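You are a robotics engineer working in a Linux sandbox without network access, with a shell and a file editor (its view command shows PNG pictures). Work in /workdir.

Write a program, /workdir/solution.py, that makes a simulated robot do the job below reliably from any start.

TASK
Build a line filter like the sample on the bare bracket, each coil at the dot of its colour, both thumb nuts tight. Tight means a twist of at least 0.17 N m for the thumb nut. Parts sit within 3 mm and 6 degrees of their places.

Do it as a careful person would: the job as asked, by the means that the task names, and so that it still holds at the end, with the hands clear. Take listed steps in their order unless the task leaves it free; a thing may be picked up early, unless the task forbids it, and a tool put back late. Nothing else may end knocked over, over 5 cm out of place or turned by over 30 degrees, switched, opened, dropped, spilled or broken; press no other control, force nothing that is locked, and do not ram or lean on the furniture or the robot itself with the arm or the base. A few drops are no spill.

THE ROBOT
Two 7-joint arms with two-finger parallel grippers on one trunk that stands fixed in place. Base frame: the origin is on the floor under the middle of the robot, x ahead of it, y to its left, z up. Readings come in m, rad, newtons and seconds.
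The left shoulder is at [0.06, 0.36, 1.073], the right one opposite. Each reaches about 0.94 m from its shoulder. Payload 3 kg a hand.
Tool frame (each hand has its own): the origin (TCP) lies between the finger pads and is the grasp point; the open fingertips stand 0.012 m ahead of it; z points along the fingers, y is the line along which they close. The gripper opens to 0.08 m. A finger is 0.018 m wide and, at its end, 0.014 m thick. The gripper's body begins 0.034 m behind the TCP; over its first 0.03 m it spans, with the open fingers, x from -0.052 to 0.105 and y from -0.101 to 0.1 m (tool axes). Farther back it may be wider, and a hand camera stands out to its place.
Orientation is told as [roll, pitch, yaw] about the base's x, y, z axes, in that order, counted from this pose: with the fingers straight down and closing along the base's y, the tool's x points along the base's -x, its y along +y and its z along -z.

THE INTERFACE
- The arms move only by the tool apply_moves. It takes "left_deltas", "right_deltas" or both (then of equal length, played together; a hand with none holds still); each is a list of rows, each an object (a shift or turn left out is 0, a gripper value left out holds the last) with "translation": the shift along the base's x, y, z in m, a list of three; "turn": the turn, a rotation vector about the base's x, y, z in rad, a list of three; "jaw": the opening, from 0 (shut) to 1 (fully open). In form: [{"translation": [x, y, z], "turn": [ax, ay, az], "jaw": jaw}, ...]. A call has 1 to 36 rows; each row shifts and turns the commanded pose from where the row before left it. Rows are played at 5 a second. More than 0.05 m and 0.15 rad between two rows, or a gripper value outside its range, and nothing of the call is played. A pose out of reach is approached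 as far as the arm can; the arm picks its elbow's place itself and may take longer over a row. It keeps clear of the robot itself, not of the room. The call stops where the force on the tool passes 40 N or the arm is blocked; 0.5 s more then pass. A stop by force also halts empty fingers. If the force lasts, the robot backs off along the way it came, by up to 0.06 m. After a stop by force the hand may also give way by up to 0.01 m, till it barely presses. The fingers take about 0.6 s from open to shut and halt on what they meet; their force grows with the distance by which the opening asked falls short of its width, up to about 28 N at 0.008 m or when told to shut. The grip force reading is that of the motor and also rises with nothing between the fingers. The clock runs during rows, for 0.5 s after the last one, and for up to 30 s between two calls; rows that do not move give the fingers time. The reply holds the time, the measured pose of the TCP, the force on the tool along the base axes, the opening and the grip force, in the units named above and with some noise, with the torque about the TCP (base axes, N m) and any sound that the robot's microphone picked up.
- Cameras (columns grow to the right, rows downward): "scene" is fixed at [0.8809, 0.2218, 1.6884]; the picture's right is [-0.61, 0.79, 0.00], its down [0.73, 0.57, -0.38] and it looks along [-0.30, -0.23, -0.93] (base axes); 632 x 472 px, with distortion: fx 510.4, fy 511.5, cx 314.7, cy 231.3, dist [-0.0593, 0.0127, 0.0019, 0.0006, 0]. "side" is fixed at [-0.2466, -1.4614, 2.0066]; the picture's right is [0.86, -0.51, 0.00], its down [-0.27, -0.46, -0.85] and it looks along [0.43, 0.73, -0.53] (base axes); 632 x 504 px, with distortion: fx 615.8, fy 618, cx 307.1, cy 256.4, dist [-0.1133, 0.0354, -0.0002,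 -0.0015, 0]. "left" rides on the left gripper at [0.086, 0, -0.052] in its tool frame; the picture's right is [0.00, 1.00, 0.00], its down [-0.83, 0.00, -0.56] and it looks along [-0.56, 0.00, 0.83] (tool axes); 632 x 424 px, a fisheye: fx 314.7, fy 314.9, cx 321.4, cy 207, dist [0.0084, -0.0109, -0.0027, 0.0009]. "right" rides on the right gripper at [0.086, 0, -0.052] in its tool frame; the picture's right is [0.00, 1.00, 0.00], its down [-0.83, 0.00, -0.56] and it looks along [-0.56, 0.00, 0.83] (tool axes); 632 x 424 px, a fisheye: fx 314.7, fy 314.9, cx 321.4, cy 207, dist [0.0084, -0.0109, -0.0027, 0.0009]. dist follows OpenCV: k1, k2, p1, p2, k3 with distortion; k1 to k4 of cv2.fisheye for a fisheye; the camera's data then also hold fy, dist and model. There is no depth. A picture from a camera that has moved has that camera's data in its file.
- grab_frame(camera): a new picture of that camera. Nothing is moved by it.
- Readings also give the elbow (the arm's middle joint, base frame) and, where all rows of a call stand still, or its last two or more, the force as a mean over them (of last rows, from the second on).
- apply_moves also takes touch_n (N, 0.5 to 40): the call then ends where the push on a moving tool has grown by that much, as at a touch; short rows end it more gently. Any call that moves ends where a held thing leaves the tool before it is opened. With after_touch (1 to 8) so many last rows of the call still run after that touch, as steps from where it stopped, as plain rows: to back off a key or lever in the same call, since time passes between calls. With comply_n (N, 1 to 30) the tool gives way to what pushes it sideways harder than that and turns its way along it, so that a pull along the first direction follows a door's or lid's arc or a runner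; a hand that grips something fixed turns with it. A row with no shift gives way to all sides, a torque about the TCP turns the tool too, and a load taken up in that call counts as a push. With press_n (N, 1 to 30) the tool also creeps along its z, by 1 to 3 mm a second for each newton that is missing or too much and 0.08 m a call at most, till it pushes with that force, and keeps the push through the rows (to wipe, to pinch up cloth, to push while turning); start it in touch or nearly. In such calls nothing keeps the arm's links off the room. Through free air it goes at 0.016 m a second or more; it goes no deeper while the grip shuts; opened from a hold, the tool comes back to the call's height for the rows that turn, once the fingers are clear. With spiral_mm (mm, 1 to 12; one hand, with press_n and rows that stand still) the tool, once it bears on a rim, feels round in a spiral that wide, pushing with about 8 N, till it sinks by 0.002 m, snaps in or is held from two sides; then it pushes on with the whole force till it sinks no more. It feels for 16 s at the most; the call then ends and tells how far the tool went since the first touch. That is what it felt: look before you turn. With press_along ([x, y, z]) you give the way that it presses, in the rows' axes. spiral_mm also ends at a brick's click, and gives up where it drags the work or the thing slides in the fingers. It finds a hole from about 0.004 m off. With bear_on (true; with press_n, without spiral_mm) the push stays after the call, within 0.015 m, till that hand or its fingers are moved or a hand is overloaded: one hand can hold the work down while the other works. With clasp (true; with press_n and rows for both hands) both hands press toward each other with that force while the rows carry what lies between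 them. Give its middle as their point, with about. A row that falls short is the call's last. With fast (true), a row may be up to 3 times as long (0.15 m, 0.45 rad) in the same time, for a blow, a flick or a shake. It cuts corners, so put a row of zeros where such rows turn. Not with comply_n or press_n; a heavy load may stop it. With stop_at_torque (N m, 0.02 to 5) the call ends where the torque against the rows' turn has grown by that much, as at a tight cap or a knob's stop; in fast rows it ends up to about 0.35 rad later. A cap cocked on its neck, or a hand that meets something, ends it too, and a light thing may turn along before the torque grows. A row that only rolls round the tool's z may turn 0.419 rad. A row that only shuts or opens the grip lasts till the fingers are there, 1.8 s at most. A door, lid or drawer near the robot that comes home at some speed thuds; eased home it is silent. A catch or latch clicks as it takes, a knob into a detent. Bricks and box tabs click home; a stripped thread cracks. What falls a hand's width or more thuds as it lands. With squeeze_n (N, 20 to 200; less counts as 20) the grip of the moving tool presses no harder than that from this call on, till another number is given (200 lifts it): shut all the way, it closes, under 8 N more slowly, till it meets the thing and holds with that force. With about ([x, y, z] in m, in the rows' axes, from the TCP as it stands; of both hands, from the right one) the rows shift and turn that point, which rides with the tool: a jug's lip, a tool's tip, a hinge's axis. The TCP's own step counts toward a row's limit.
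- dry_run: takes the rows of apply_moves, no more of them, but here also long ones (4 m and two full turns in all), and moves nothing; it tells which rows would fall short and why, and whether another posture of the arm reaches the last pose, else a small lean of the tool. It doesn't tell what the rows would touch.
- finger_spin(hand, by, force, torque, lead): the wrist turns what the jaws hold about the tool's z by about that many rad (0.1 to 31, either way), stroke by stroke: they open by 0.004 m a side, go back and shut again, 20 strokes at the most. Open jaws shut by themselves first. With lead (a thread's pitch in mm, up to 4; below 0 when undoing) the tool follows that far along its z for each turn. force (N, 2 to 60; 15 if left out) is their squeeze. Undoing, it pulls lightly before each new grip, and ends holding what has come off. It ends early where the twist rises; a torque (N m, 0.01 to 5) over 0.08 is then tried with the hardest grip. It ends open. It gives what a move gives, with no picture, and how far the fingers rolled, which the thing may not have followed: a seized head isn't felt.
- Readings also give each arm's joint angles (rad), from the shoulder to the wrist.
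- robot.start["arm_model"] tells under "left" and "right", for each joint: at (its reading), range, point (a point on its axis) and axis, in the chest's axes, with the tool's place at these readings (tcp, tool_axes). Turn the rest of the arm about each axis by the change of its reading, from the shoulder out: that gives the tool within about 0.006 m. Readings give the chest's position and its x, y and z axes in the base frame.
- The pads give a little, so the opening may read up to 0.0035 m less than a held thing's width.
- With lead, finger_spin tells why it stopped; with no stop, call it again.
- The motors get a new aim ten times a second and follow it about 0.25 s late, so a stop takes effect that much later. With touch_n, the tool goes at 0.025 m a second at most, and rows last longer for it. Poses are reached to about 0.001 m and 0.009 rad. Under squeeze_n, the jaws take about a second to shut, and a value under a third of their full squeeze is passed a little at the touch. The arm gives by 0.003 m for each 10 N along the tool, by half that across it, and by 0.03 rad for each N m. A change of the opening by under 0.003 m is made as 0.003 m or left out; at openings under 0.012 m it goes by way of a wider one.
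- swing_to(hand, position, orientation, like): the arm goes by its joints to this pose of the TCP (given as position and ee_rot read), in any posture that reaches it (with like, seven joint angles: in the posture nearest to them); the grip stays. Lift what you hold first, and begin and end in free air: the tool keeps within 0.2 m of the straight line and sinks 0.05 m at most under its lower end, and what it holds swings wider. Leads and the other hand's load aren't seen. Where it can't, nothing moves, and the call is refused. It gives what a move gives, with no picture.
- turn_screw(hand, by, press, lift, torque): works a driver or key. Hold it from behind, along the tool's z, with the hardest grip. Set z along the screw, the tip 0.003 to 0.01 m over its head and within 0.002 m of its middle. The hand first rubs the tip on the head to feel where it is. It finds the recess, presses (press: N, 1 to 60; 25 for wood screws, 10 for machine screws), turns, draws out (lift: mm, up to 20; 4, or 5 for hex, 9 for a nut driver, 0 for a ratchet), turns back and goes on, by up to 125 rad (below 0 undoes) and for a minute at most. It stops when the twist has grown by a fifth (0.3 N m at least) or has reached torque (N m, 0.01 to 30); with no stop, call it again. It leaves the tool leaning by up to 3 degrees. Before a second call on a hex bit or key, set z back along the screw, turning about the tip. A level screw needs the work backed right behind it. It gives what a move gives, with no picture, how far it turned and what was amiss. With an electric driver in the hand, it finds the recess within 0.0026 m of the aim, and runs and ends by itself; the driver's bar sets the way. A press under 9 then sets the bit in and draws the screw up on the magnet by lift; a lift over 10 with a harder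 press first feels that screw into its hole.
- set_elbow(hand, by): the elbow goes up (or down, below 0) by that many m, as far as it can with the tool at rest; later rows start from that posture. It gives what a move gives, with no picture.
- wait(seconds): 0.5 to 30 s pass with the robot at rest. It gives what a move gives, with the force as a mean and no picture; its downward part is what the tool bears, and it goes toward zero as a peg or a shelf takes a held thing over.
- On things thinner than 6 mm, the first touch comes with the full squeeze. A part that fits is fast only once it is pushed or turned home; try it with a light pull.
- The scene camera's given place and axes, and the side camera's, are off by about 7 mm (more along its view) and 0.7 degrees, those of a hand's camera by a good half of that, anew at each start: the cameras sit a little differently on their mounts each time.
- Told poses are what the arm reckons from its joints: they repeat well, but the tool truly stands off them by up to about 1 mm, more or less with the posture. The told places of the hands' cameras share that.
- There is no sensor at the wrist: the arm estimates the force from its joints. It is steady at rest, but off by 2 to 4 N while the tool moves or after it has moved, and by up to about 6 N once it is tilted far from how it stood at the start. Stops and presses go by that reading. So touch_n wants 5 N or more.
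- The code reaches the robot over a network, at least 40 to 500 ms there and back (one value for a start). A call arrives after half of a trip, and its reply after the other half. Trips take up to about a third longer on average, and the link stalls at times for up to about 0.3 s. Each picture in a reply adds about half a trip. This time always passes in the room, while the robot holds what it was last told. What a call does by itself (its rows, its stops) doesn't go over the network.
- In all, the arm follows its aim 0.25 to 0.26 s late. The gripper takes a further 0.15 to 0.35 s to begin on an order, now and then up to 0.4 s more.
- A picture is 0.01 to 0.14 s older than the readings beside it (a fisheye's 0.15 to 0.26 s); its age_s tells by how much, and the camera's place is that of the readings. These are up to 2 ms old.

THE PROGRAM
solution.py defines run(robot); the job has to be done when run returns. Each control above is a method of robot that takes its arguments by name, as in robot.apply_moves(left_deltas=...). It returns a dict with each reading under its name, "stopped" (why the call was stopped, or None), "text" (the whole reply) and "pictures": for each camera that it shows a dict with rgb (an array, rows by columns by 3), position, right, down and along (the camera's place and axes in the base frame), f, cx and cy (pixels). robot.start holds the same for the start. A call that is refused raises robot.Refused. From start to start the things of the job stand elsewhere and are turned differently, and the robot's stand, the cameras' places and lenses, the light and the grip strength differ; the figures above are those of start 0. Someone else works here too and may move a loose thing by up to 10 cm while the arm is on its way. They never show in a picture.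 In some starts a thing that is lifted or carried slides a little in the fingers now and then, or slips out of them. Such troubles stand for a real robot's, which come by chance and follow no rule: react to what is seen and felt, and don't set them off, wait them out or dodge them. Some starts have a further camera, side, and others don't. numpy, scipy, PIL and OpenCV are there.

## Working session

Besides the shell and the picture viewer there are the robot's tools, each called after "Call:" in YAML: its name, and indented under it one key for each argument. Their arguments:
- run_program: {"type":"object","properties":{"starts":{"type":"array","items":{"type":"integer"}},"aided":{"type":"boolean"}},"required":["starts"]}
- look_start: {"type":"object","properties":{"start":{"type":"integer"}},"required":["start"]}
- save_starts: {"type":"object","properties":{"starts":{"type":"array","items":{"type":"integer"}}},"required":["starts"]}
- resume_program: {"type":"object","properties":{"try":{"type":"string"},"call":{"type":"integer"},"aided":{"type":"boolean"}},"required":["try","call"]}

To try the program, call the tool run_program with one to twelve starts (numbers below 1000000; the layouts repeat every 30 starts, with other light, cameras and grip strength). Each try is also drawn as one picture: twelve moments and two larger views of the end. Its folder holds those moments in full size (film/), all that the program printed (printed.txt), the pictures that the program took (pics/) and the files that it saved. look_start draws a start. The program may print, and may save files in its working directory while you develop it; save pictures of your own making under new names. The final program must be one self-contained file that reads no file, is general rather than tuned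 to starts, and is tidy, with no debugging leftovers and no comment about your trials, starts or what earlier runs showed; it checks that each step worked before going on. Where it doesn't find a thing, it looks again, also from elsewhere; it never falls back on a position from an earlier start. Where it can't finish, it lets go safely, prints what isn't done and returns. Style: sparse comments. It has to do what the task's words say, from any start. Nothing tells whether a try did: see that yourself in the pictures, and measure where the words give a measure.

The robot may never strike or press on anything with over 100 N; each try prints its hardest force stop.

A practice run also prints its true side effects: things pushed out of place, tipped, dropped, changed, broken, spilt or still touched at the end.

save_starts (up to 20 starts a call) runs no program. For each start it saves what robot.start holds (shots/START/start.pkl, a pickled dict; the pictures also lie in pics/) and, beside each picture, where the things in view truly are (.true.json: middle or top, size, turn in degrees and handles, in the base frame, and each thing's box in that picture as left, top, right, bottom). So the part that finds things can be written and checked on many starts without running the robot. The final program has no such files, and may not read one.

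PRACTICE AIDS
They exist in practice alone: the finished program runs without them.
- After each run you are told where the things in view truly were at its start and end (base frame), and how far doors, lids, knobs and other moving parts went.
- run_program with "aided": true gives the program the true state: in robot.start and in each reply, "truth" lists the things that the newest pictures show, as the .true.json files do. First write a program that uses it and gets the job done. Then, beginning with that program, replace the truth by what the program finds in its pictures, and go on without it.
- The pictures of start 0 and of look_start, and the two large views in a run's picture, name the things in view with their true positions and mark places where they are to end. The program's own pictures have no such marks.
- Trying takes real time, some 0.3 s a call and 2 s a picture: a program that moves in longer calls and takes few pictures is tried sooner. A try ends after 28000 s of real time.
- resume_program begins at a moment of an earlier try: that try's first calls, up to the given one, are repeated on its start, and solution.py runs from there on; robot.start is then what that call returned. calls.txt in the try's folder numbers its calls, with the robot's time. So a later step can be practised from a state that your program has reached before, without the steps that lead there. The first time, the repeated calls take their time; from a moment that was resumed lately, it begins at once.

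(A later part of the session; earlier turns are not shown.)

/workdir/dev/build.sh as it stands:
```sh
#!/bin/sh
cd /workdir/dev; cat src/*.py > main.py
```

```bash
cd /workdir/dev; sed -n 262,282p src/60_job.py; cat harness.py wrap.py sol_full.py su.py sh.py ed.py
```

```text
        over = vantage = shifted(tool, 0.05 * Z)
        if self.in_sight(thing, over) < 0.65:
            room, middle, heading = self.room(), apply(thing.T, thing.middle), heading_and_lean(tool)[0]
            poses = [camera_on(middle, 0.2, heading + turn * DEG, pitch) for pitch in (0.3, 0, 0.6)
                     for turn in sorted(range(-180, 180, 30), key=abs)]
            poses = [over, *[P for P in poses if room.cost(hand, P, max(jaw, 0.04)) < 0.9]]
            vantage = max(poses, key=lambda P: min(self.in_sight(thing, P), 0.85))
        self.travel(hand, vantage, jaw or 0.06)
        view = hand.look()
        if not self.refit(view, thing, hand, (2, 5, 12), 0.3) or self.other_way_up(view, thing, hand):
            self.doubts.append((thing.shape, thing.T))
            raise Trouble(f'the {thing.name} does not lie where and how it was taken to')
        if vantage is not over or not jaw:
            self.travel(hand, over, jaw)

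    # ------------------------------------------------------------ picking and setting down

    def pick(self, thing, grip):
        hand = grip.hand
        self.look_at(thing, hand, thing.T @ grip.take, grip.opening)
        take = thing.T @ grip.take
"""dev: fault injection keyed by start number. 3000+: tip all things first; 4020+ (layout=(s-4020)%30): drop over the assembly"""
import re,os
from wrap import *
import wrap
S=int(re.search(r'start(\d+)',os.getcwd())[1]);rng=np.random.default_rng(S)
class Done(BaseException): pass
def tip_to(j,th,rest):
    room=j.room(th);G=j.grips_for(th,room)
    onward=grips_on(th,shifted(rest,[.7,0,BENCH]),j.hands,[0,-.5,.5])
    w=best_layover(th,ways_down(th,G,rest),onward,rest,j.free_spots(th,th.T,room)[:60],room)
    if w.grip: note('INJECT tip',th.name,rest[2,:3].round());j.relay(th,w)
    else: note('INJECT none',th.name)
    return w.grip
if 3000<=S<4020:
    @around(Job,'fetch_ahead')
    def _(old,j,t,e):
        todo=STATE.setdefault('todo',[n for n in ORDER if n!='green coil'])
        if not todo: return old(j,t,e)
        while todo:
            n=todo.pop();th=j.things[n];k=len(todo)
            if th.T is None or th.uprightness(th.T)<.9: continue
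            rest=th.rests[1+(S+k)%(len(th.rests)-1)]
            if n=='core' and S%3==0: rest=th.rests[1]
            if rest[2,2]<-.9 and n!='strap': tip_to(j,th,th.rests[2 if th.round else 1])
            tip_to(j,th,rest)
        for n in ORDER:
            if j.things[n].last is not None: j.things[n].T=None
        raise Trouble('INJECTED')
if S>=3000 and S<8000:
    @around(Job,'screw_down')
    def _(old,j,nut,h):
        note('left',j.centre_on(nut,h));h.go(shifted(h.aim,.03*Z),stride=.01);j.built.append(nut)
if 4020<=S<6000:
    @around(Job,'mount')
    def _(old,j,h,goal):
        th=h.load;k=ORDER.index(th.name);done=STATE.setdefault('dropped',set())
        if k<(0,1,3,4,5,5)[S%6] or k in done: return old(j,h,goal)
        done.add(k);STATE['since']=0
        T=goal@inv(h.held);T=shifted(T,[*rng.normal(0,.022,2),0])
        T=shifted(T,(j.clear_height(h,T,h.gap,j.room())-T[2,3])*Z)
        way=(T-h.aim)[:3,3]*[1,1,0];way*=.05/norm(way)
        j.travel(h,shifted(T,-way));h.load=None
        h.move(shifted(T,way),stride=.025,jaw=h.gap+.012)
        note('INJECT drop',th.name);raise Trouble('INJECTED')
    @around(Job,'take_stock')
    def _(old,j):
        STATE['since']=STATE.get('since',0)+1
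        if STATE['since']>STATE.get('patience',2): raise Done()
        return old(j)
if 6000<=S<8000:
    @around(Job,'mount')
    def _(old,j,h,goal):
        th=h.load;done=STATE.setdefault('dropped',[])
        if done.count(th.name)<(2 if th.round else 1) and (th.round or rng.random()<.6):
            STATE['drop']=True
        done.append(th.name)
        return old(j,h,goal)
    @around(Hand,'play')
    def _(old,h,rows,**k):
        if STATE.get('drop') and h.load and len(rows)>4:
            STATE['drop']=False;n=rng.integers(min(4,len(rows)-2),len(rows)+1);rows=rows[:n];rows[max(0,n-4)]['jaw']=min(1,(h.gap+.01)/.08)
            th,h.load=h.load,None;old(h,rows);th.last=h.T[:3,3];note('INJECT drop',th.name,h.T[:3,3].round(3));STATE['k']=STATE.get('k',0)+1;raise Trouble(f'INJECTED {STATE["k"]}')
        return old(h,rows,**k)
@around(Job,'locate')
def _(old,j,o):
    r=old(j,o);seen={}
    for e in LOG[-8:]:
        for t in e['truth'] or []:
            if t['name'] in NAMES or t['name']=='thumb nut': seen[t['name'],tuple(t['centre'])]=t
    for t in seen.values():
        if t.get('tilt',0)>3 or t['foot_top_z'][0]>.762 and not any(norm(apply(b.T,b.middle)-t['centre'])<.004 for b in j.built): note('   TRUTH',t['name'],t['centre'],t['yaw'],t.get('tilt'),t['foot_top_z'])
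    checkpoint(j,str(STATE['robot'].n+STATE.get('n0',0)))
    return r
def full(robot):
    try: wrap.full(robot)
    except Done: pass
"""dev wrapper: logs and traces"""
import sys,pickle,copy,os,traceback,functools,time; sys.path.insert(0,'/workdir/dev')
import importlib.util
SRC='/workdir/dev/main.py'
from truth import *
import main
LOG=[];STATE={}
def fmt(T,F=None):
    if F is not None: T=inv(F)@T
    return f"{(T[:3,3]*1e3).round(1)}{(rotvec(T)/DEG).round(1)}"
class Spy:
    def __init__(s,r): s.r=r;s.start=r.start;s.n=0;s.t=0;s.last=None;s.Refused=r.Refused
    def __getattr__(s,k):
        f=getattr(s.r,k)
        def g(**a):
            d=f(**a);s.n+=1;s.t=d.get('time_s',s.t);s.last=d
            if d.get('stopped') and 'as much as was asked' not in d['stopped']: note('STOP',k,d['stopped'][:120])
            ex=[l for l in d['text'].split('\n') if not l.startswith(('left','right','chest','time','stop'))] if k!='grab_frame' else []
            if ex: note('   ',k,*ex)
            return d
        return g
TR=open('trace.txt','w') if 'runs' in os.getcwd() or not os.getcwd().startswith('/workdir/dev') else sys.stdout
def note(*a):
    r=STATE.get('robot');print(f'[{r.n} {r.t:.0f}s]' if r else '',*a,file=TR,flush=True)
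def around(cls,name):
    def deco(fn):
        old=getattr(cls,name);setattr(cls,name,lambda *a,**k: fn(old,*a,**k))
    return deco
def tinit(s,*a): Exception.__init__(s,*a);note('TROUBLE',*a)
Trouble.__init__=tinit
@around(Hand,'look')
def _(old,h):
    v=old(h);j=STATE['job']
    LOG.append(dict(tag=sys._getframe(2).f_code.co_name+' '+(h.load.name if h.load else ''),hand=h.side,view=v,n=STATE['robot'].n,truth=STATE['robot'].last.get('truth'),W={n:None if t.T is None else t.T.copy() for n,t in j.things.items()},load=h.load and h.load.name,held=None if h.held is None else h.held.copy()))
    for e in LOG[:-24]: e['view'].fields={}
    v.idx=len(LOG)-1;return v
@around(Job,'refit')
def _(old,j,v,th,h,*a,**k):
    T=th.T.copy();ok=old(j,v,th,h,*a,**k);oth=j.others(th)+([(h.load.shape,v.tool@h.held)] if h.load else [])
    note(f'  #{v.idx} refit',th.name,ok,fmt(th.T,T),np.round(edge_score([v],th.shape,th.T,oth),2),'inB '+fmt(th.T,j.bracket.T) if th.T[2,3]>.772 else '');return ok
@around(Job,'refit_load')
def _(old,j,v,h):
    T=h.held.copy();old(j,v,h);note(f'  #{v.idx} load',((h.held-T)[:3,3]*1e3).round(1),(rotvec(h.held@inv(T))/DEG).round(1),np.round(edge_score([v],h.load.shape,v.tool@h.held,j.others()),2))
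@around(Job,'pick')
def _(old,j,th,g):
    tk=th.T@g.take
    note('PICK',th.name,g.hand.side,'cost',round(g.cost,1),'at',(g.tool[:3,3]*1e3).round(),'w',g.width,'lean',round(lean_of(th.T@g.tool)/DEG),'tilt',round(abs(tk[2,1])/DEG),'open',round(g.opening*1e3),'from',th.T[:3,3].round(3));old(j,th,g);note('  gap',g.hand.gap)
@around(Job,'set_down')
def _(old,j,h,goal,tipped,*a):
    note('SETDOWN',h.load.name,f'L{lean_of(tipped@inv(h.held))/DEG:.0f} tip{norm(rotvec(tipped@inv(goal)))/DEG:.0f} up{h.load.uprightness(goal):.0f}',fmt(goal));old(j,h,goal,tipped,*a)
@around(Job,'other_way_up')
def _(old,j,v,th,h):
    r=old(j,v,th,h)
    if r: note(f'  #{v.idx} OTHERWAY',th.name)
    return r
_bd=main.best_drag
def bd(th,*a):
    d=_bd(th,*a);note('DRAG',th.name,*([d.hand.side,round(d.cost,1),round(lean_of(d.start)/DEG),d.way.round(3)] if d.hand else ['none']));return d
main.best_drag=bd
@around(Job,'twist')
def _(old,j,h):
    r=old(j,h);note('  TWIST',round(r,3));return r
@around(Job,'locate')
def _(old,j,o):
    t=time.process_time();r=old(j,o);note('LOCATE',r,f'{time.process_time()-t:.0f}s cpu',[(h.calibrated,round(h.bench,4)) for h in j.hands],j.red_side,*[f'{n}:{None if t.T is None else (t.T[:3,3]*1e3).round().astype(int).tolist()}'+('' if t.T is None or t.T[2,2]>.99 else f'up{t.T[2,:3].round(1)}') for n,t in j.things.items() if t not in j.built]);return r
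@around(Job,'advance')
def _(old,j,th):
    checkpoint(j,str(STATE['robot'].n+STATE.get('n0',0)));return old(j,th)
@around(Hand,'move')
def _(old,h,*st,**k):
    s=old(h,*st,**k);f=sys._getframe(2)
    if 'touch_n' in k and h.load and f.f_code.co_name!='ease': 
        L=f.f_locals;S=L['seat'][:3,3] if 'seat' in L else L['tool'][:3,3] if 'tool' in L else np.r_[h.T[:2,3],L['z']];note('   ',f.f_code.co_name,'stop' if s else 'free',((h.T[:3,3]-S)*1e3).round(1))
    return s
def save(j):
    for e in LOG: e['view'].fields={}
    pickle.dump(dict(log=LOG,W={n:t.T for n,t in j.things.items()},mounts={h.side:(h.mount,h.bench) for h in j.hands}),open('log.pkl','wb'))
@around(Job,'__init__')
def _(old,j,r): old(j,r);STATE['job']=j
def full(robot):
    STATE['robot']=r=Spy(robot)
    try: main.run(r)
    finally: save(STATE['job'])
def checkpoint(j,name):
    r=STATE['robot'];rs=[(o,o.robot) for o in (j,*j.hands)]
    for o,_ in rs:o.robot=None
    pickle.dump(j,open(f'job_{name}.pkl','wb'))
    for o,x in rs:o.robot=x
def restore(robot,path):
    r=Spy(robot);STATE['robot']=r;j=pickle.load(open(path,'rb'));STATE['job']=j;STATE['n0']=int(path.split('_')[-1][:-4])
    for o in (j,*j.hands):o.robot=r
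    for n,t in make_things().items():
        o=j.things[n];t.T,t.last=o.T,getattr(o,"last",None);o.__dict__.update(t.__dict__)
    j.doubts=[];j.informed=True
    for h in j.hands: h.read(robot.start)
    return j
@around(Hand,'is_at')
def _(old,h,T,*a):
    r=old(h,T,*a)
    if not r and sys._getframe(2).f_code.co_name in('go','ease'): note('   OFF',STATE['robot'].last['stopped'],((h.T-T)[:3,3]*1e3).round(1),rotvec(h.T@inv(T)).round(3),'spare',np.round(h.spare(T),4),'q',STATE['robot'].last[h.side+'_joint angles'],'F',STATE['robot'].last[h.side+'_ft_force'])
    return r
@around(Hand,'raise_elbow')
def _(old,h):
    if h.elbow_out()>.8: note('ELBOW',h.side,h.joints)
    old(h)
import sys; sys.path.insert(0,'/workdir/dev')
import harness
def run(robot): harness.full(robot)
import sys,re,glob
for d in [a for a in sys.argv[1:] if a[0]!='-']:
  for f in sorted(glob.glob(f'/workdir/runs/{d}*/trace.txt' if '_' not in d else f'/workdir/runs/{d}/trace.txt')):
    print('==',f.split('/')[-2]);out='';seen=set()
    for l in open(f):
        m=re.match(r'\[(\d+) (\d+)s\] +(.*)',l)
        if not m: continue
        n,t,s=m.groups()
        if s.startswith('PICK'):
            g=re.match(r'PICK (.*) (left|right) cost (\S+) at \[(.*?)\] w (\S+) lean (\S+) tilt (\S+) open (\S+)',s).groups()
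            out+=f'\n[{n}] {g[0]} {g[1][0]} c{g[2]}'+(f' at{"".join(g[3].replace(".",",").split())} w{float(g[4])*1e3:.0f} L{g[5]} T{g[6]} o{g[7]}' if float(g[2])>1.5 else '')
        elif s.startswith('feel_in stop'): out+='.'
        elif s.startswith('lower'): out+=' IN' if abs(float(s.strip(']').split()[-1]))<2 else ' low!'
        elif s.startswith('TWIST'): out+=' tw'+s.split()[1][1:4]
        elif s.startswith('TROUBLE'): out+=f' [{n}]!!'+s[8:]
        elif s.startswith('SETDOWN'): out+=' DOWN('+re.search(r'L\d+ tip\S+ up\S+',s)[0]+')'
        elif s.startswith('INJECT'): out+=f'\n[{n}] '+s
        elif s.startswith('TRUTH'):
            if s not in seen and ('] 180 [' not in s and ' 180 [' not in s or 'nut' in s or 'strap' in s): out+=' T:'+re.sub(r'laminated |filter |thumb |clamp |TRUTH |,','',s)
            seen.add(s)
        elif s.startswith('set_down stop') and abs(float(s.strip(']').split()[-1]))>2.5: out+=' z'+s.strip(']').split()[-1]
        elif s.startswith('DRAG'): out+=f'\n[{n}] '+s
        elif s.startswith('LOCATE'):
            x=' {'+s[7]+' '+' '.join(re.findall(r'\w+:None|\w+:\[[^\]]*\]up\[[^\]]*\]',s)).replace(',','').replace('.','').replace('-0','0')+'}'
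            k=re.sub(r'\d\b','',x)
            if ('False' in s[:14] or 'up[' in s or 'None' in s) and k not in seen: out+=x
            seen.add(k)
        elif 'refit' in s and 'False' in s: out+=' '+s.split()[0]+'F'
        elif ' load ' in s:
            v=[float(x) for x in re.findall(r'-?\d+\.\d*',s)]
            if max(map(abs,v[:3]))>1.5 or max(map(abs,v[3:6]))>1.5 or v[6]<.5: out+=f' {s.split()[0]}load{v[:7]}'.replace(', ',',')
        elif s.startswith('STOP') and 'twist' not in s and 'left the tool' not in s: out+=' STOP('+s[17:70]+')'
    print('\n'.join(l[:330] for l in out.strip().split('\n') if '-a' in sys.argv or not re.fullmatch(r'\[\d+\] [a-z ]+ c[\d.]+ IN( tw\S+)*',l)))
import sys;from draw import *;from mont import mont
d=pickle.load(open(f'/workdir/runs/{sys.argv[1]}/log.pkl','rb'));log=d['log']
if len(sys.argv)==2: print([(i,e['tag']) for i,e in enumerate(log)]);sys.exit()
crop=eval(sys.argv[5]) if len(sys.argv)>5 else (0,0,632,424);ims=[]
for i in eval(sys.argv[2]):
    im=np.ascontiguousarray(log[i]['view'].rgb[::-1,::-1,::-1][crop[1]:crop[3],crop[0]:crop[2]])
    im=cv2.resize(im,None,fx=float(sys.argv[4]),fy=float(sys.argv[4]),interpolation=cv2.INTER_CUBIC)
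    cv2.putText(im,f"{i} {log[i]['tag']}",(3,12),0,0.45,(255,0,255),1); ims.append(im)
mont(ims,int(sys.argv[3]),'v.png')
def sub(p,a,b,new):
    p='/workdir/dev/src/'+p;s=open(p).read();i=s.index(a);j=s.index(b,i) if b else len(s)
    open(p,'w').write(s[:i]+new+s[j:])
def rep(p,a,b,n=1):
    p='/workdir/dev/src/'+p;s=open(p).read();assert s.count(a)==n,(p,a,s.count(a));open(p,'w').write(s.replace(a,b))
```

```bash
cd /workdir/dev; cat src/10_geometry.py src/20_shapes.py src/25_things.py
```

```text
"""Builds a line filter on the bare bracket: core, coils, yoke, clamp strap, thumb nuts."""
import copy
import itertools
from collections import Counter, namedtuple

import cv2
import numpy as np
from numpy.linalg import inv, norm
from scipy.fft import fft2, ifft2
from scipy.ndimage import distance_transform_edt, maximum_filter, maximum_filter1d
from scipy.optimize import least_squares
from scipy.spatial.transform import Rotation

MM = 1e-3
DEG = np.pi / 180
BENCH = 0.76
X, Y, Z = np.eye(3)
DOWN = np.diag([-1.0, 1.0, -1.0])
HALF_TURN = np.diag([-1.0, -1.0, 1.0, 1.0])


class Trouble(Exception):
    """A step did not work."""


# ---------------------------------------------------------------- poses

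def pose(p=(0, 0, 0), turn=(0, 0, 0)):
    """A 4 x 4 pose from a place and a rotation matrix or vector."""
    T = np.eye(4)
    T[:3, :3] = turn if np.ndim(turn) == 2 else Rotation.from_rotvec(turn).as_matrix()
    T[:3, 3] = p
    return T


def apply(T, points):
    return np.asarray(points) @ T[:3, :3].T + T[:3, 3]


def shifted(T, by):
    return pose(by) @ T


def rotvec(R):
    return Rotation.from_matrix(R[:3, :3]).as_rotvec()


def wrap(angle, period=2 * np.pi):
    return (angle + period / 2) % period - period / 2


def yaw_of(T):
    return np.arctan2(T[1, 0], T[0, 0])


def tool_axes(heading, lean=(0, 0, 0)):
    """Fingers down, turned by heading about the vertical and then leant over."""
    return (Rotation.from_rotvec(lean) * Rotation.from_rotvec(heading * Z)).as_matrix() @ DOWN


def lean_of(T):
    return np.arccos(np.clip(-T[2, 2], -1, 1))


def heading_and_lean(T):
    axis = np.cross(-Z, T[:3, 2])
    lean = axis / max(norm(axis), 1e-9) * lean_of(T)
    return yaw_of(Rotation.from_rotvec(-lean).as_matrix() @ T[:3, :3] @ DOWN), lean


# ---------------------------------------------------------------- shapes (drawn in mm)

def rect(width, depth, x=0.0, y=0.0):
    return np.array([[-1, -1], [1, -1], [1, 1], [-1, 1]]) * [width / 2, depth / 2] + [x, y]


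def ring(radius, x=0.0, y=0.0, corners=24):
    a = np.arange(corners) * 2 * np.pi / corners
    return np.stack([x + radius * np.cos(a), y + radius * np.sin(a)], 1)


class Shape:
    """Upright convex prisms, with points sampled along their edges and over their faces."""

    def __init__(self):
        self.solids, self.rounds = [], []
        self.edges = np.zeros((0, 6))
        self.skin = np.zeros((0, 3))
        self.tones = np.zeros(0, str)

    def line(self, a, b, step=2.0):
        a, b = np.array(a, float), np.array(b, float)
        count = max(1, round(norm(b - a) / step))
        points = a + np.outer((np.arange(count) + 0.5) / count, b - a)
        along = np.tile((b - a) / norm(b - a), (count, 1))
        self.edges = np.vstack([self.edges, np.hstack([points * MM, along])])

    def loop(self, outline, z, step=2.0):
        for a, b in zip(outline, np.roll(outline, -1, 0)):
            self.line([*a, z], [*b, z], step)

    def solid(self, outline, z0, z1, tone=''):
        side = np.roll(outline, -1, 0) - outline
        normals = np.stack([side[:, 1], -side[:, 0], 0 * side[:, 0]], 1) / norm(side, axis=1)[:, None]
        offsets = (normals[:, :2] * outline).sum(1)
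        self.solids.append((np.vstack([normals, Z, -Z]), np.r_[offsets, z1, -z0] * MM))

        def spread(lo, hi):
            return np.linspace(lo, hi, int((hi - lo) / 4) + 2)

        rim = np.vstack([a + np.outer(spread(0, norm(d))[:-1], d / norm(d)) for a, d in zip(outline, side)])
        grid = np.array(list(itertools.product(*map(spread, outline.min(0), outline.max(0)))))
        grid = grid[(grid @ normals[:, :2].T < offsets - 1).all(1)]
        layers = [(rim, z) for z in spread(z0, z1)] + [(grid, z0), (grid, z1)]
        skin = np.vstack([np.c_[points, np.full(len(points), z)] for points, z in layers])
        self.skin = np.vstack([self.skin, skin * MM])
        self.tones = np.r_[self.tones, [tone] * len(skin)]

    def prism(self, outline, z0, z1, tone='', step=2.0):
        self.solid(outline, z0, z1, tone)
        self.loop(outline, z0, step)
        self.loop(outline, z1, step)
        for corner in outline:
            self.line([*corner, z0], [*corner, z1], step)

    def barrel(self, radius, x, z0, z1, tone=''):
        self.solid(ring(radius, x), z0, z1, tone)
        self.rounds.append(np.array([radius, x, 0, z0, z1]) * MM)

    def outline(self, eye):
        """Edge points and directions, with the flanks of round parts as seen from eye."""
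        edges = [self.edges]
        for radius, x, y, z0, z1 in self.rounds:
            toward = np.arctan2(eye[1] - y, eye[0] - x)
            aside = np.arccos(min(radius / np.hypot(eye[0] - x, eye[1] - y), 1))
            for a in (toward - aside, toward + aside):
                edges += [[x + radius * np.cos(a), y + radius * np.sin(a), z, *Z]
                          for z in np.arange(z0 + 1.5 * MM, z1 - MM, 2 * MM)]
        return np.vstack(edges)

    def contains(self, points):
        return np.any([(points @ normals.T < offsets).all(1) for normals, offsets in self.solids], 0)

    def hides(self, points, eye, grow=-0.08 * MM):
        hidden = np.zeros(len(points), bool)
        for normals, offsets in self.solids:
            rate = normals @ (eye - points).T
            at = (offsets[:, None] + grow - normals @ points.T) / np.where(abs(rate) < 1e-12, 1e-12, rate)
            entering = rate < -1e-12
            hidden |= np.where(entering, at, 0).max(0).clip(0) < np.where(entering, 1, at).min(0).clip(None, 1)
        return hidden


SEAT_Z = 16
STUD_X = 51.2
STUD_TOP = 99.4
LEG_X = 24
DOT_Y = -32


def bracket_shape():
    s = Shape()
    s.prism(rect(150.3, 84.2), 0, 12.8, 'board', 4)
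    s.solid(rect(147, 81), 12.8, 13.9)
    s.solid(rect(124, 32), 13.9, 15.7)
    s.loop(rect(124.2, 31.9), 15.7, 4)
    s.loop(rect(65.6, 25.5), 20.6, 4)
    for k in (-1, 1):
        s.solid(rect(69, 1.8, 0, k * 13.7), SEAT_Z, 20.5)
        s.solid(rect(1.8, 29, k * 33.8, 0), SEAT_Z, 20.5)
        s.prism(ring(5.05, 0, k * STUD_X, 6)[::-1, ::-1], 15.7, 85.5, step=5)
        s.barrel(2.5, k * STUD_X, 85.5, STUD_TOP - 1)
        s.loop(ring(1.5, k * STUD_X, 0, 8), STUD_TOP)
        s.loop(ring(6, k * LEG_X, DOT_Y, 16), 14)
    return s


def core_shape():
    s = Shape()
    s.solid(rect(62, 22), 0, 14, 'iron')
    s.loop(rect(62.2, 22), 0)
    s.loop(rect(34, 22), 14)
    for k in (-1, 1):
        s.solid(rect(14, 22, k * LEG_X), 0, 56, 'iron')
        s.loop(rect(14.1, 22, k * 24.07), 56)
        for y in (-11, 11):
            s.line([k * 31, y, 0], [k * 31, y, 56])
            s.line([k * 17, y, 14], [k * 17, y, 56])
    return s


def coil_shape(colour):
    s = Shape()
    bends = rect(20.4, 28.4)
    tape = np.vstack([bend + np.roll(ring(5, corners=12), -6 - 3 * k, 0)[:4] for k, bend in enumerate(bends)])
    s.solid(tape, 7.8, 32.2, colour)
    s.solid(0.97 * tape, 1.5, 38.5)
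    s.rounds += [np.array([5, *bend, 7.8, 32.2]) * MM for bend in bends]
    s.loop(tape, 7.8, 3)
    s.loop(tape, 32.2, 3)
    for z0, z1, face in ((0, 1.5, 0), (38.5, 40, 40)):
        s.solid(rect(32, 40), z0, z1)
        s.loop(rect(15, 23), face, 1.2)
        for k in (-1, 1):
            s.line([k * 16.1, -17, face], [k * 16.1, 17, face])
            s.line([-13, k * 20.1, face], [13, k * 20.1, face])
    return s


def yoke_shape():
    s = Shape()
    s.prism(rect(62.25, 22), 0, 14, 'iron')
    return s


def strap_shape():
    s = Shape()
    s.solid(rect(122, 29), 6, 9, 'steel')
    s.loop(rect(122.35, 29), 9, 3)
    s.loop(rect(121.4, 28.4), 6, 3)
    for k in (-1, 1):
        s.solid(rect(72, 2, 0, k * 13.5), 0, 6, 'steel')
        s.line([-36, k * 14.5, 0], [36, k * 14.5, 0], 4)
        s.line([-36, k * 12.5, 0], [36, k * 12.5, 0], 4)
        for z in (6, 9):
            s.loop(ring(3.3, k * STUD_X, 0, 20), z)
    return s


def nut_shape():
    s = Shape()
    s.barrel(12.1, 0, 4.1, 13, 'brass')
    s.barrel(6.4, 0, 0, 4.1, 'brass')
    for radius, z in ((12.2, 4.1), (12.2, 13), (6.5, 0), (6.5, 4), (2.8, 0), (2.8, 13)):
        s.loop(ring(radius, corners=36 if radius > 10 else 16), z)
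    return s


def finger_shape(gap):
    s = Shape()
    for k in (-1, 1):
        s.solid(rect(20, 15, 0, k * (gap / MM / 2 + 7.5)), -7, 11)
        s.solid(rect(22, 27, 0, k * (gap / MM / 2 + 13.5)), -37, -7)
    return s


def pad_shape(gap):
    """The sharp edges of the black finger pads."""
    s = Shape()
    for k in (-1, 1):
        y = k * gap / MM / 2
        s.line([9, y + k * 9.52, -3.4], [9, y + k * 9.52, 7.3], 1)
        s.line([7, y + k * 9.0, -5.4], [-7, y + k * 9.0, -5.4], 1.4)
        s.line([-9, y + k * 7.5, -5.6], [-9, y + k * 3.5, -5.6], 0.8)
        s.line([9, y + k * 7.5, 9.4], [9, y + k * 3.5, 9.4], 0.8)
    return s


def sample_shape():
    s = bracket_shape()
    s.solid(rect(62, 22), SEAT_Z, 86)
    for x in (-LEG_X, LEG_X):
        s.solid(rect(32, 40, x), 30, 70)
    s.solid(rect(122, 29), 86, 89)
    s.loop(rect(80, 29), 89, 4)
    for x in (-STUD_X, STUD_X):
        s.barrel(12, x, 93.5, 102, 'brass')
        s.loop(ring(12, x), 102)
    s.solid(rect(82, 14, 0, 31), 14, 135)
    return s


class Thing:
    """A shape with its pose.

    grips: (point in mm, closing direction, width in mm); twins: the turns that leave it the same;
    falls: the turns that lay it on its other sides.
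    """

    def __init__(self, name, shape, grips=(), twins=(), falls=()):
        self.name, self.shape = name, shape
        self.round = 'nut' in name
        self.middle = (shape.skin.min(0) + shape.skin.max(0)) / 2
        self.radius = norm(shape.skin - self.middle, axis=1).max()
        self.twins = [pose(self.middle) @ pose(turn=np.multiply(turn, DEG)) @ pose(-self.middle)
                      for turn in (0 * Z, *twins)]
        self.rests = [self.laid(pose(turn=np.multiply(turn, DEG)), 0 * Z) for turn in (0 * Z, *falls)]
        self.grips = []
        for (point, axis, width), S in itertools.product(grips, self.twins):
            point, axis = apply(S, np.multiply(point, MM)), S[:3, :3] @ axis
            if not any(np.allclose(point, p) and abs(axis @ a) > 0.999 for p, a, _ in self.grips):
                self.grips.append((point, axis, width * MM))
        self.T = self.last = None

    def cloud(self, T=None):
        return apply(self.T if T is None else T, self.shape.skin)

    def frame(self, T):
        return pose(apply(T, self.middle))

    def spins(self, T):
        """Whether a turn about the vertical makes no difference."""
        return self.round and abs(T[2, 2]) > 0.9

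    def uprightness(self, T):
        return max((T @ S)[2, 2] for S in self.twins)

    def tipped(self, T, turn):
        """T tipped up over its lowest edge, or None unless the thing would surely fall back from there."""
        points = self.cloud(T) - self.cloud(T).mean(0)
        turns = Rotation.from_rotvec(np.outer(np.linspace(0, 1 + 0.15 / (norm(turn) + 1e-9), 20), turn))
        if (np.diff((turns.as_matrix()[:, 2] @ points.T).min(1)) > 0).any():
            return None
        tipped = pose(turn=turn) @ T
        low = self.cloud(tipped)[:, 2] < self.cloud(tipped)[:, 2].min() + 0.1 * MM
        foot = np.r_[self.cloud(T)[low, :2].mean(0), self.cloud(T)[:, 2].min()]
        return shifted(tipped, foot - self.cloud(tipped)[low].mean(0))

    def tilts(self):
        """Poses at all tilts in which the thing may come to lie, a few mm apart."""
        corners = np.array(list(itertools.product((-1, 1), repeat=3))) * np.ptp(self.shape.skin, axis=0) / 2
        poses, heights = [], np.full((1, 8), np.inf)
        for T in self.rests + [pose(turn=R) for R in Rotation.random(3000, 0).as_matrix()]:
            if (corners @ T[2, :3]).max() < 0.045 and abs(heights - corners @ T[2, :3]).max(1).min() > 4 * MM:
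                poses.append(self.laid(T, 0 * Z))
                heights = np.vstack([heights, *[corners @ (T @ S)[2, :3] for S in self.twins]])
        return poses

    def lies_alike(self, T, other, near, angle):
        return (norm(apply(T, self.middle) - apply(other, self.middle)) < near
                and min(norm(rotvec(T @ S @ inv(other))) for S in self.twins) < angle)

    def levelled(self, T):
        """T turned about the thing's middle so that its nearest side is down."""
        up = T[:3, abs(T[2, :3]).argmax()]
        turn = Rotation.align_vectors([Z], [up * np.sign(up[2])])[0].as_matrix()
        return self.frame(T) @ pose(turn=turn) @ inv(self.frame(T)) @ T

    def laid(self, T, spot):
        """The pose turned like T that stands on the spot."""
        return shifted(T, spot - np.r_[apply(T, self.middle)[:2], self.cloud(T)[:, 2].min()])


def make_things():
    half_turns = [180 * Z, 180 * X, 180 * Y]
    coil = dict(grips=[((0, 0, 40), Y, 40), ((0, 0, 40), X, 32), ((12, 0, 36), Y, 40), ((0, 15, 36), X, 32),
                       ((12, 0, 20), Z, 40), ((0, 16, 20), Z, 40)],
                twins=half_turns, falls=[90 * X, 90 * Y])
    nut = dict(shape=nut_shape(), grips=[((0, 0, 14.5), Y, 24)],
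               twins=[a * Z for a in range(15, 360, 15)], falls=[180 * X, 90 * X])
    things = [
        Thing('sample', sample_shape()),
        Thing('bracket', bracket_shape()),
        Thing('red coil', coil_shape('red'), **coil),
        Thing('green coil', coil_shape('green'), **coil),
        Thing('first nut', **nut),
        Thing('second nut', **nut),
        Thing('core', core_shape(), twins=[180 * Z], falls=[90 * X, 90 * Y, 180 * X],
              grips=[((22.5, 0, 52), Y, 22), ((0, 0, 50), X, 62), ((0, 8, 44), X, 62), ((25, 0, 6), Y, 22),
                     ((0, 8, 7), Z, 14)]),
        Thing('strap', strap_shape(), twins=[180 * Z], falls=[180 * X],
              grips=[((x, 0, 13), Y, 29) for x in (0, 26, 50)]),
        Thing('yoke', yoke_shape(), twins=half_turns, falls=[90 * X, 90 * Y],
              grips=[((0, 0, 14), Y, 22), ((18, 0, 14), Y, 22), ((0, 0, 14), X, 62), ((0, 10, 12), X, 62),
                     ((0, 10, 7), Z, 14)])]
    return {thing.name: thing for thing in things}
```

```bash
cd /workdir/dev; sh build.sh; cp sol_full.py ../solution.py; cat src/30_vision.py src/35_finding.py
```

```text
# ---------------------------------------------------------------- pictures

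CAMERA = pose([0.0863, 0, -0.052], Rotation.from_euler('ZYX', [np.pi / 2, 0, -0.5967]).as_matrix())


class View:
    """A fisheye picture from a hand, with that hand's pose and opening."""

    def __init__(self, picture, tcp, gap, mount):
        self.rgb = picture['rgb']
        self.focal = np.array([picture['f'], picture['fy']])
        self.centre = np.array([picture['cx'], picture['cy']])
        self.lens = np.r_[picture['dist'][::-1], 1]
        axes = np.array([picture['right'], picture['down'], picture['along']]).T
        self.tool = pose(tcp, Rotation.from_matrix(axes).as_matrix() @ CAMERA[:3, :3].T)
        middle = self.rgb[40:300:4, 140:500:4].reshape(-1, 3)
        self.white = np.median(middle[middle[:, 1] >= np.median(middle[:, 1])], 0)
        self.gap = gap
        self.fingers = finger_shape(gap)
        self.fields = {}
        self.set_mount(mount)

    def set_mount(self, mount):
        camera = self.tool @ CAMERA @ pose(mount[:3], mount[3:6])
        self.eye, self.axes = camera[:3, 3], camera[:3, :3]

    def project(self, points):
        q = (points - self.eye) @ self.axes
        r = np.hypot(q[..., 0], q[..., 1]) + 1e-12
        angle = np.arctan2(r, q[..., 2])
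        bent = angle * np.polyval(self.lens, np.minimum(angle * angle, 2.2))
        return q[..., :2] * (bent / r)[..., None] * self.focal + self.centre

    def on_level(self, pixels, z):
        d = (pixels - self.centre) / self.focal
        angle = r = norm(d, axis=-1) + 1e-12
        for _ in range(4):
            angle = r / np.polyval(self.lens, angle * angle)
        ray = np.c_[d * (np.sin(angle) / r)[:, None], np.cos(angle)] @ self.axes.T
        return self.eye + ray * ((z - self.eye[2]) / ray[:, 2])[:, None]

    def inside(self, pixels):
        u, v = pixels[..., 0], pixels[..., 1]
        rows, columns = self.rgb.shape[:2]
        return ((u > 4) & (u < columns - 5) & (v > 4) & (v < rows - 40)
                & (norm(pixels - self.centre, axis=-1) < 310))

    def sees(self, points, others=()):
        """Which points are in the picture and not behind the fingers or other things."""
        seen = self.inside(self.project(points))
        for shape, T in [(self.fingers, self.tool), *others]:
            back = inv(T)
            seen[seen] = ~shape.hides(apply(back, points[seen]), apply(back, self.eye), 0.2 * MM)
        return seen

    def laid_flat(self, grid):
        """The picture as it falls on a grid of points, and which of them it shows well."""
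        fingers = np.zeros(self.rgb.shape[:2], np.uint8)
        for u, v in self.project(apply(self.tool, self.fingers.skin[::3])):
            cv2.circle(fingers, (int(u), int(v)), 13, 1, -1)
        pixels = self.project(grid)
        seen = self.inside(pixels) & (sample(fingers, pixels, cv2.INTER_NEAREST) == 0)
        return sample(self.rgb, pixels, cv2.INTER_LINEAR), seen & (norm(grid - self.eye, axis=2) < 0.48)

    def colours(self, points):
        """The colours at these points, relative to the bench's."""
        u, v = np.rint(self.project(points)).astype(int).T
        return self.rgb[v, u] / self.white

    def edges(self, shape, T, others=()):
        """The edge points of a shape in view, with their pixels and their directions there."""
        eye = apply(inv(T), self.eye)
        edges = shape.outline(eye)
        edges = edges[~shape.hides(edges[:, :3], eye)]
        edges = edges[self.sees(apply(T, edges[:, :3]), others)]
        points = apply(T, edges[:, :3])
        pixels = self.project(points)
        along = self.project(points + 0.1 * MM * edges[:, 3:] @ T[:3, :3].T) - pixels
        return points, pixels, along / (norm(along, axis=1)[:, None] + 1e-12)

    def field(self, blur):
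        if blur not in self.fields:
            self.fields[blur] = cv2.GaussianBlur(edge_field(self.rgb), (0, 0), blur)
        return self.fields[blur]

    def support(self, pixels, along, blur):
        """How strongly the picture shows an edge of that direction at each pixel."""
        field = self.field(blur)
        u = np.rint(pixels[..., 0]).astype(int).clip(0, field.shape[1] - 1)
        v = np.rint(pixels[..., 1]).astype(int).clip(0, field.shape[0] - 1)
        found = field[v, u]
        return (found[..., 0] * (along[:, 1] ** 2 - along[:, 0] ** 2)
                - found[..., 1] * 2 * along[:, 0] * along[:, 1])

    def nearest_edges(self, pixels, along, within):
        """For each pixel: the normal, the offset of the picture's edge along it, a weight, the bright side."""
        normal = np.stack([-along[:, 1], along[:, 0]], 1)
        steps = np.arange(-np.ceil(2.5 * within) - 1, np.ceil(2.5 * within) + 1.1, 0.5)
        light = cv2.GaussianBlur(self.rgb.astype(np.float32) ** 2, (0, 0), 0.6)
        profile = sum(sample(light, pixels[:, None] + k * along[:, None] + steps[:, None] * normal[:, None])
                      for k in (-1.2, 0, 1.2)) / 3
        slope = (profile[:, 2:] - profile[:, :-2]) / (2 * np.sqrt(abs(profile).mean(1, keepdims=True) + 100))
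        rise = norm(slope, axis=2)
        low, mid, high = rise[:, :-2], rise[:, 1:-1], rise[:, 2:]
        merit = ((mid > low) & (mid >= high)) * np.sqrt(mid) * np.exp(-0.5 * (steps[2:-2] / within) ** 2)
        best = np.arange(len(pixels)), merit.argmax(1)
        low, mid, high = low[best], mid[best], high[best]
        offset = steps[2:-2][best[1]] + 0.5 * np.clip((low - high) / (2 * (low + high - 2 * mid) - 1e-9), -1, 1)
        weight = np.clip((mid - 3) / 15, 0, 1) * (merit.max(1) > 0)
        return normal, offset, weight, np.sign(slope[:, 1:-1][best].sum(1))


def sample(image, pixels, how=cv2.INTER_CUBIC):
    return cv2.remap(image, pixels.astype(np.float32), None, how, borderMode=cv2.BORDER_REPLICATE)


def edge_field(rgb):
    """Edge strength from 0 to 1, as a vector at twice the angle of the gradient."""
    image = cv2.GaussianBlur(np.log(rgb.astype(np.float32) + 60), (0, 0), 0.8)
    gx, gy = (cv2.Sobel(image, -1, k, 1 - k, scale=1 / 8) for k in (1, 0))
    xx, yy, xy = (gx * gx).sum(2), (gy * gy).sum(2), (gx * gy).sum(2)
    return np.dstack([xx - yy, 2 * xy]) / (xx + yy + 0.035 ** 2)[..., None]


def edge_score(views, shape, T, others=()):
    """Mean support for the shape's edges at this pose, and how many edge points were in view."""
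    found = np.concatenate([view.support(*view.edges(shape, T, others)[1:], 0.6) for view in views])
    return (float(found.mean()) if len(found) else 0.0), len(found)


def pixel_rates(view, points, pixels, frame):
    """Pixel shifts for the three shifts and three turns of the frame."""
    axes = frame[:3, :3].T
    moves = [np.broadcast_to(a, points.shape) for a in axes] + [np.cross(a, points - frame[:3, 3]) for a in axes]
    return np.stack([(view.project(points + 1e-5 * m) - pixels) / 1e-5 for m in moves], 2)


def nudged(T, frame, by):
    return frame @ pose(by[:3], by[3:]) @ inv(frame) @ T


def search(views, shape, T, frame, span, others=()):
    """The pose with the best edge support within span (three shifts, three turns of the frame)."""
    span = np.array(span, float)
    for _ in range(5):
        seen = [(view, *view.edges(shape, T, others)) for view in views]
        seen = [(view, pixels, along, pixel_rates(view, points, pixels, frame))
                for view, points, pixels, along in seen if len(points)]
        if not seen:
            break
        speed = np.sqrt((np.concatenate([s[3] for s in seen]) ** 2).sum(1).mean(0)) + 1e-9
        stride = max(1.0, (speed * span).max() / 8)
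        counts = np.ceil(speed * span / stride).astype(int)
        trials = np.array(list(itertools.product(*[np.arange(-n, n + 1) for n in counts]))) * span / counts.clip(1)
        blur = max(1.0, round(0.7 * stride))
        score = sum(view.support(pixels + np.einsum('nuk,tk->tnu', rates, trials, optimize=True), along, blur).sum(1)
                    for view, pixels, along, rates in seen)
        best = trials[score.argmax()]
        T = nudged(T, frame, best)
        frame = shifted(frame, frame[:3, :3] @ best[:3])
        if stride <= 1:
            break
        span = np.minimum(span, 2.5 * stride / speed) * 0.9
    return T


def refine(views, shape, T, frame, spread, others=()):
    """Least-squares fit to the pictures' edges; spread is how far the pose may be off along the frame's axes."""
    spread = np.r_[spread, 0.25]
    x = np.zeros(7)
    for within in (2.0, 1.4, 1.0, 1.0):
        rates, offsets, weights = [], [], []
        for view in views:
            points, pixels, along = view.edges(shape, nudged(T, frame, (x * spread)[:6]), others)
            if len(points):
                normal, offset, weight, bright = view.nearest_edges(pixels, along, within)
                moves = np.einsum('nu,nuk->nk', normal, pixel_rates(view, points, pixels, frame))
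                rates.append(np.c_[moves, bright] * spread)
                offsets.append(offset - bright * x[6] * spread[6])
                weights.append(weight)
        if not rates:
            break
        rates, offsets, weights = np.vstack(rates), np.hstack(offsets), np.hstack(weights)
        step = np.zeros(7)
        for _ in range(8):
            w = weights / (1 + ((offsets - rates @ step) / (0.7 * within)) ** 2) ** 2
            step = np.linalg.solve(rates.T @ (rates * w[:, None]) + np.eye(7), rates.T @ (w * offsets) - x)
        x += step
    return nudged(T, frame, (x * spread)[:6])


# ---------------------------------------------------------------- the camera's place on its hand

def level_grid(corner, size, step, z):
    x, y = (c + step * np.arange(int(s / step)) for c, s in zip(corner, size))
    return np.stack([*np.meshgrid(x, y, indexing='ij'), np.full((len(x), len(y)), z)], -1)


def bench_matches(views, middle, step, slack):
    """Pixel pairs that show the same spot of the bench's grain, for each pair of views."""
    grid = level_grid(np.subtract(middle, 0.19), (0.38, 0.38), step, BENCH)
    half, maps = round(0.013 / step), []
    for view in views:
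        pixels = view.project(grid)
        grey = sample(view.rgb.astype(np.float32).mean(2), pixels)
        usable = view.inside(pixels) & (pixels[..., 1] < 295)
        usable &= (grey > 0.6 * np.percentile(grey[usable], 75)) & (grey < 253)
        grey = np.log(np.maximum(grey, 5))
        maps.append((cv2.GaussianBlur(grey, (0, 0), 1) - cv2.GaussianBlur(grey, (0, 0), 5),
                     cv2.erode(usable.astype(np.uint8), np.ones((2 * half + 5,) * 2))))
    pairs, wide = [], half + slack
    for a, b in itertools.combinations(range(len(views)), 2):
        here, there = [], []
        for i, j in itertools.product(range(wide, len(grid) - wide, half + 2), repeat=2):
            if not (maps[a][1][i, j] and maps[b][1][i, j]):
                continue
            r = cv2.matchTemplate(maps[b][0][i - wide:i + wide + 1, j - wide:j + wide + 1],
                                  maps[a][0][i - half:i + half + 1, j - half:j + half + 1], cv2.TM_CCOEFF_NORMED)
            _, peak, _, (n, m) = cv2.minMaxLoc(r)
            if peak > 0.55 and 0 < min(m, n) and max(m, n) < 2 * slack:
                fine = [(lo - hi) / (2 * (lo + hi - 2 * peak) - 1e-9)
                        for lo, hi in ((r[m - 1, n], r[m + 1, n]), (r[m, n - 1], r[m, n + 1]))]
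                here.append(grid[i, j])
                there.append(grid[i, j] + step * np.array([m + fine[0] - slack, n + fine[1] - slack, 0]))
        if len(here) > 5:
            pairs.append((views[a], views[a].project(np.array(here)), views[b], views[b].project(np.array(there))))
    return pairs


def calibrate(views, portrait, middle):
    """The mount's error and the bench's height, from the bench's grain and the pads in portrait."""
    def misfit(x, pairs, pads=None):
        for view in (*views, portrait):
            view.set_mount(x)
        errors = [x / [0.01, 0.01, 0.01, 0.02, 0.02, 0.02, 0.002]]
        for a, here, b, there in pairs:
            apart = a.on_level(here, BENCH + x[6]) - b.on_level(there, BENCH + x[6])
            errors.append(apart[:, :2].ravel() / MM * min(1, np.sqrt(8 / len(here))))
        if pads:
            points, found, normal, weight = pads
            errors.append(((portrait.project(points) - found) * normal).sum(1) * weight * 1.5)
        return np.concatenate(errors)

    def solve(x, *args):
        x = least_squares(misfit, x, loss='cauchy', f_scale=0.5, x_scale=MM, args=args).x
        misfit(x, *args)
        return x

    x = solve(np.zeros(7), bench_matches(views, middle, 1.0 * MM, 26))
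    pairs = bench_matches(views, middle, 0.7 * MM, 10)
    shape = pad_shape(portrait.gap)
    portrait.fingers = Shape()
    guess = search([portrait], shape, portrait.tool, pose(portrait.tool[:3, 3], portrait.axes),
                   [6 * MM, 6 * MM, 12 * MM, 0, 0, 0])
    x[:3] -= (guess - portrait.tool)[:3, 3] @ portrait.axes
    misfit(x, pairs)
    for within in (2.5, 1.5, 1.0):
        points, pixels, along = portrait.edges(shape, portrait.tool)
        normal, offset, weight, _ = portrait.nearest_edges(pixels, along, within)
        x = solve(x, pairs, (points, pixels + normal * offset[:, None], normal, weight))
    good = len(pairs) >= 2 and edge_score([portrait], shape, portrait.tool)[0] > 0.5
    return x[:6], BENCH + x[6], good


# ---------------------------------------------------------------- finding things

CELL, LEVEL = 2 * MM, 3 * MM


def looks_like(tone, colours):
    """Which colours, relative to the bench's own, fit the tone."""
    r, g, b = np.moveaxis(colours, -1, 0)
    return {'red': (r > 1.4 * g) & (b > 0.75 * g), 'green': (g > 1.15 * r) & (g > 0.9 * b),
            'iron': (g < 0.72) & (r < 1.4 * g) & (r > 0.8 * g) & (b < 1.35 * g),
            'board': (g < 0.8) & (r > 1.08 * g), 'brass': (b < 0.8 * r) & (r < 1.8 * g) & (r > 0.3),
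            'steel': (g > 0.3) & (r < 1.25 * g) & (b > 0.85 * g)}[tone]


def tone_score(views, shape, T, others=()):
    """The share of the shape's coloured faces that shows its colour."""
    shares = []
    for tone in set(shape.tones) - {''}:
        points, fits = shape.skin[shape.tones == tone], []
        for view in views:
            front = apply(T, points[~shape.hides(points, apply(inv(T), view.eye))])
            fits += [looks_like(tone, view.colours(front[view.sees(front, others)]))]
        shares.append(np.concatenate(fits).sum() / (sum(map(len, fits)) + 1))
    return np.mean(shares)


def edge_layer(views, corner, size, z):
    """The mean edge field, as complex numbers, of the views laid flat at height z."""
    fine = level_grid(np.subtract(corner, CELL / 4), size, CELL / 2, z)
    total, weight = 0, 0.5
    for view in views:
        rgb, seen = view.laid_flat(fine)
        total = total + edge_field(rgb) * seen[..., None]
        weight = weight + seen
    field = cv2.GaussianBlur(np.float32(total / weight[..., None]), (0, 0), 1)
    field = cv2.resize(field, None, fx=0.5, fy=0.5, interpolation=cv2.INTER_AREA)
    return field[..., 0] + 1j * field[..., 1]


def tone_layer(views, tone, grid):
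    """The share of the views that show the tone at each point of a grid."""
    flat = [view.laid_flat(grid) for view in views]
    fits = [looks_like(tone, rgb / view.white) & seen for view, (rgb, seen) in zip(views, flat)]
    return np.float32(np.sum(fits, 0) / (np.sum([seen for _, seen in flat], 0) + 0.1))


def bare_bench(groups, corner, size):
    """The cells in which two views of a group agree on the bench's grain."""
    def blur(image, sigma):
        return cv2.GaussianBlur(np.float32(image), (0, 0), sigma)

    fine = level_grid(corner, size, 1.25 * MM, BENCH)
    match = np.zeros(fine.shape[:2], np.float32)
    for group in groups:
        grains = []
        for view in group:
            rgb, seen = view.laid_flat(fine)
            grey = np.log(rgb.mean(2) + 20)
            grain = blur(grey, 0.9) - blur(grey, 4)
            seen &= rgb[..., 1] > view.white[1] / 2
            grains.append(seen * grain / np.sqrt(blur(grain ** 2, 3) + 0.004 ** 2))
        for a, b in itertools.combinations(grains, 2):
            match = np.maximum(match, blur(a * b, 5))
    return cv2.resize(match, [int(s / CELL) for s in size[::-1]], interpolation=cv2.INTER_AREA) > 0.35


def from_above(shape, T, steepest):
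    """The edges seen from above, where they lie and, as complex numbers, how they face."""
    eye = apply(inv(T), [0.1, 0.1, 50])
    edges = shape.outline(eye)
    points, along = apply(T, edges[:, :3]), edges[:, 3:] @ T[:3, :3].T
    seen = ~shape.hides(apply(inv(T), points + MM * Z), eye, 0.5 * MM) & (abs(along[:, 2]) < steepest)
    return points[seen], (along[seen, 0] - 1j * along[seen, 1]) ** 2


def thinned(points, count):
    return points[np.linspace(0, len(points) - 1, min(count, len(points))).astype(int)]


class Overview:
    """Views of the whole bench, laid flat at any height and searched for outlines."""
    CORNER, SIZE = (0.48, -0.38), (0.54, 1.0)

    def __init__(self, groups):
        self.groups = groups
        self.views = [view for group in groups for view in group]
        self.grid = level_grid(self.CORNER, self.SIZE, CELL, BENCH)
        self.spectra = {}

    def spectrum(self, level):
        if level not in self.spectra:
            self.spectra[level] = fft2(edge_layer(self.views, self.CORNER, self.SIZE, BENCH + level * LEVEL))
        return self.spectra[level]

    def candidates(self, shape, rest, period, count):
        """Poses of the shape, lying on the bench as in rest, at which its upper edges match best."""
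        points, facing = from_above(shape, rest, 0.1)
        levels = np.rint(points[:, 2] / LEVEL)
        best, best_yaw = np.zeros((2, *self.grid.shape[:2]))
        for yaw in np.arange(0, period, 1.4 * CELL / norm(points[:, :2], axis=1).max()):
            cells = np.rint(apply(pose(turn=yaw * Z), points)[:, :2] / CELL).astype(int)
            total = 0
            for level in set(levels):
                here, stamp = levels == level, np.zeros(best.shape, np.complex64)
                np.add.at(stamp, tuple(cells[here].T), facing[here] * np.exp(-2j * yaw))
                total = total + self.spectrum(level) * fft2(stamp).conj()
            score = ifft2(total).real
            best_yaw[score > best] = yaw
            best = np.maximum(best, score)
        peaks = np.argwhere((best == maximum_filter(best, 11)) & (best > 0))
        peaks = peaks[np.argsort(-best[tuple(peaks.T)])[:count]]
        return [pose(self.grid[i, j], best_yaw[i, j] * Z) @ rest for i, j in peaks]

    def strewn(self, thing, room, count):
        """The best-matching poses at any tilt near where the thing was last, resting on what stands there."""
        shape, views = thing.shape, self.views
        corner, size = thing.last[:2] - 0.2, (0.4, 0.4)
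        grid = level_grid(corner, size, CELL, BENCH)
        heights, taken = np.arange(60) * LEVEL, ~bare_bench(self.groups, corner, size)
        edges = np.array([edge_layer(views, corner, size, BENCH + z) for z in heights])
        tones = np.array([tone_layer(views, max(shape.tones), grid + z * Z) * taken for z in heights])
        floor = np.float32(-room.gaps(grid.reshape(-1, 3))[:, 0]).reshape(taken.shape)
        floor = cv2.erode(floor, np.ones((4, 4))).clip(0, 0.105)
        columns = (norm(grid[..., :2] - thing.last[:2], axis=2) < 0.13) & (tones[:35].max(0) > 0.5)
        columns = np.flatnonzero(cv2.dilate(np.uint8(columns), np.ones((3, 3))))

        def steps(points):
            return (np.rint(points / [CELL, CELL, LEVEL]).astype(int) @ [len(grid), 1, floor.size])[:, None]

        found = []
        for rest in thing.tilts() if len(columns) else ():
            points, facing = (thinned(part, 60) for part in from_above(shape, rest, 0.75))
            from_below, from_top = (~shape.hides(shape.skin, apply(inv(rest), z * Z)) for z in (-50, 50))
            under = thinned(thing.cloud(rest)[from_below], 50)
            faces = thinned(thing.cloud(rest)[from_top & (shape.tones != '')], 12)
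            for yaw in np.arange(0, 2 * np.pi, 2.6 * CELL / thing.radius):
                P = pose(turn=yaw * Z)
                lift = floor.take(columns + steps(apply(P, under) * [1, 1, 0])) - np.float32(under[:, 2:])
                lift = lift.max(0).clip(0)
                cells = columns + np.rint(lift / LEVEL).astype(int) * floor.size
                tone = tones.take(cells + steps(apply(P, faces)), mode='clip').sum(0) / 12
                likely = np.argsort(-tone)[:600]
                seen = edges.take(cells[likely] + steps(apply(P, points)), mode='clip')
                score = (np.complex64(facing * np.exp(-2j * yaw)).conj() @ seen).real
                score *= np.minimum(1, tone[likely] / 0.6) / len(points)
                best = likely[score.argmax()]
                found.append((score.max(), shifted(P @ rest, grid.reshape(-1, 3)[columns[best]] + lift[best] * Z)))
        poses = []
        for _, T in sorted(found, key=lambda item: -item[0])[:30 * count]:
            if not any(thing.lies_alike(T, other, 4 * MM, 0.25) for other in poses):
                poses.append(T)
        return poses[:count]

    def confirm(self, thing, T, others, tilted=False):
        """Fits the thing near T; returns how well its edges and colours match, and the pose."""
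        views = min(self.groups, key=lambda group: np.mean([norm(view.eye - T[:3, 3]) for view in group]))
        turn = 0.06 * (not thing.spins(T))
        T = search(views, thing.shape, T, thing.frame(T), [3 * MM, 3 * MM, 0, 0, 0, turn], others)
        for spread in [[3 * MM] * 3 + [0.15] * 3] * 2 if tilted else [[2 * MM, 2 * MM, 0.3 * MM, 1e-4, 1e-4, 0.03]]:
            T = refine(views, thing.shape, T, thing.frame(T), spread, others)
        score, count = edge_score(views, thing.shape, T, others)
        tone = tone_score(views, thing.shape, T, others) / (0.15 if 'coil' in thing.name else 0.6)
        return score * min(1, count / 60) * min(1, tone), T

    def dot_contrast(self, T, others):
        """How much redder the spot of the dot at +x is than that at -x, on a bracket at T."""
        redness = []
        for x in (LEG_X, -LEG_X):
            points = apply(T, np.c_[ring(3, x, DOT_Y, 8), np.full(8, 14)] * MM)
            r, g, _ = np.vstack([view.colours(points[view.sees(points, others)]) for view in self.views]).T
            redness.append(np.median((r - g) / (r + g + 0.01)) if len(r) else np.nan)
        return np.nan_to_num(redness[0] - redness[1])
```

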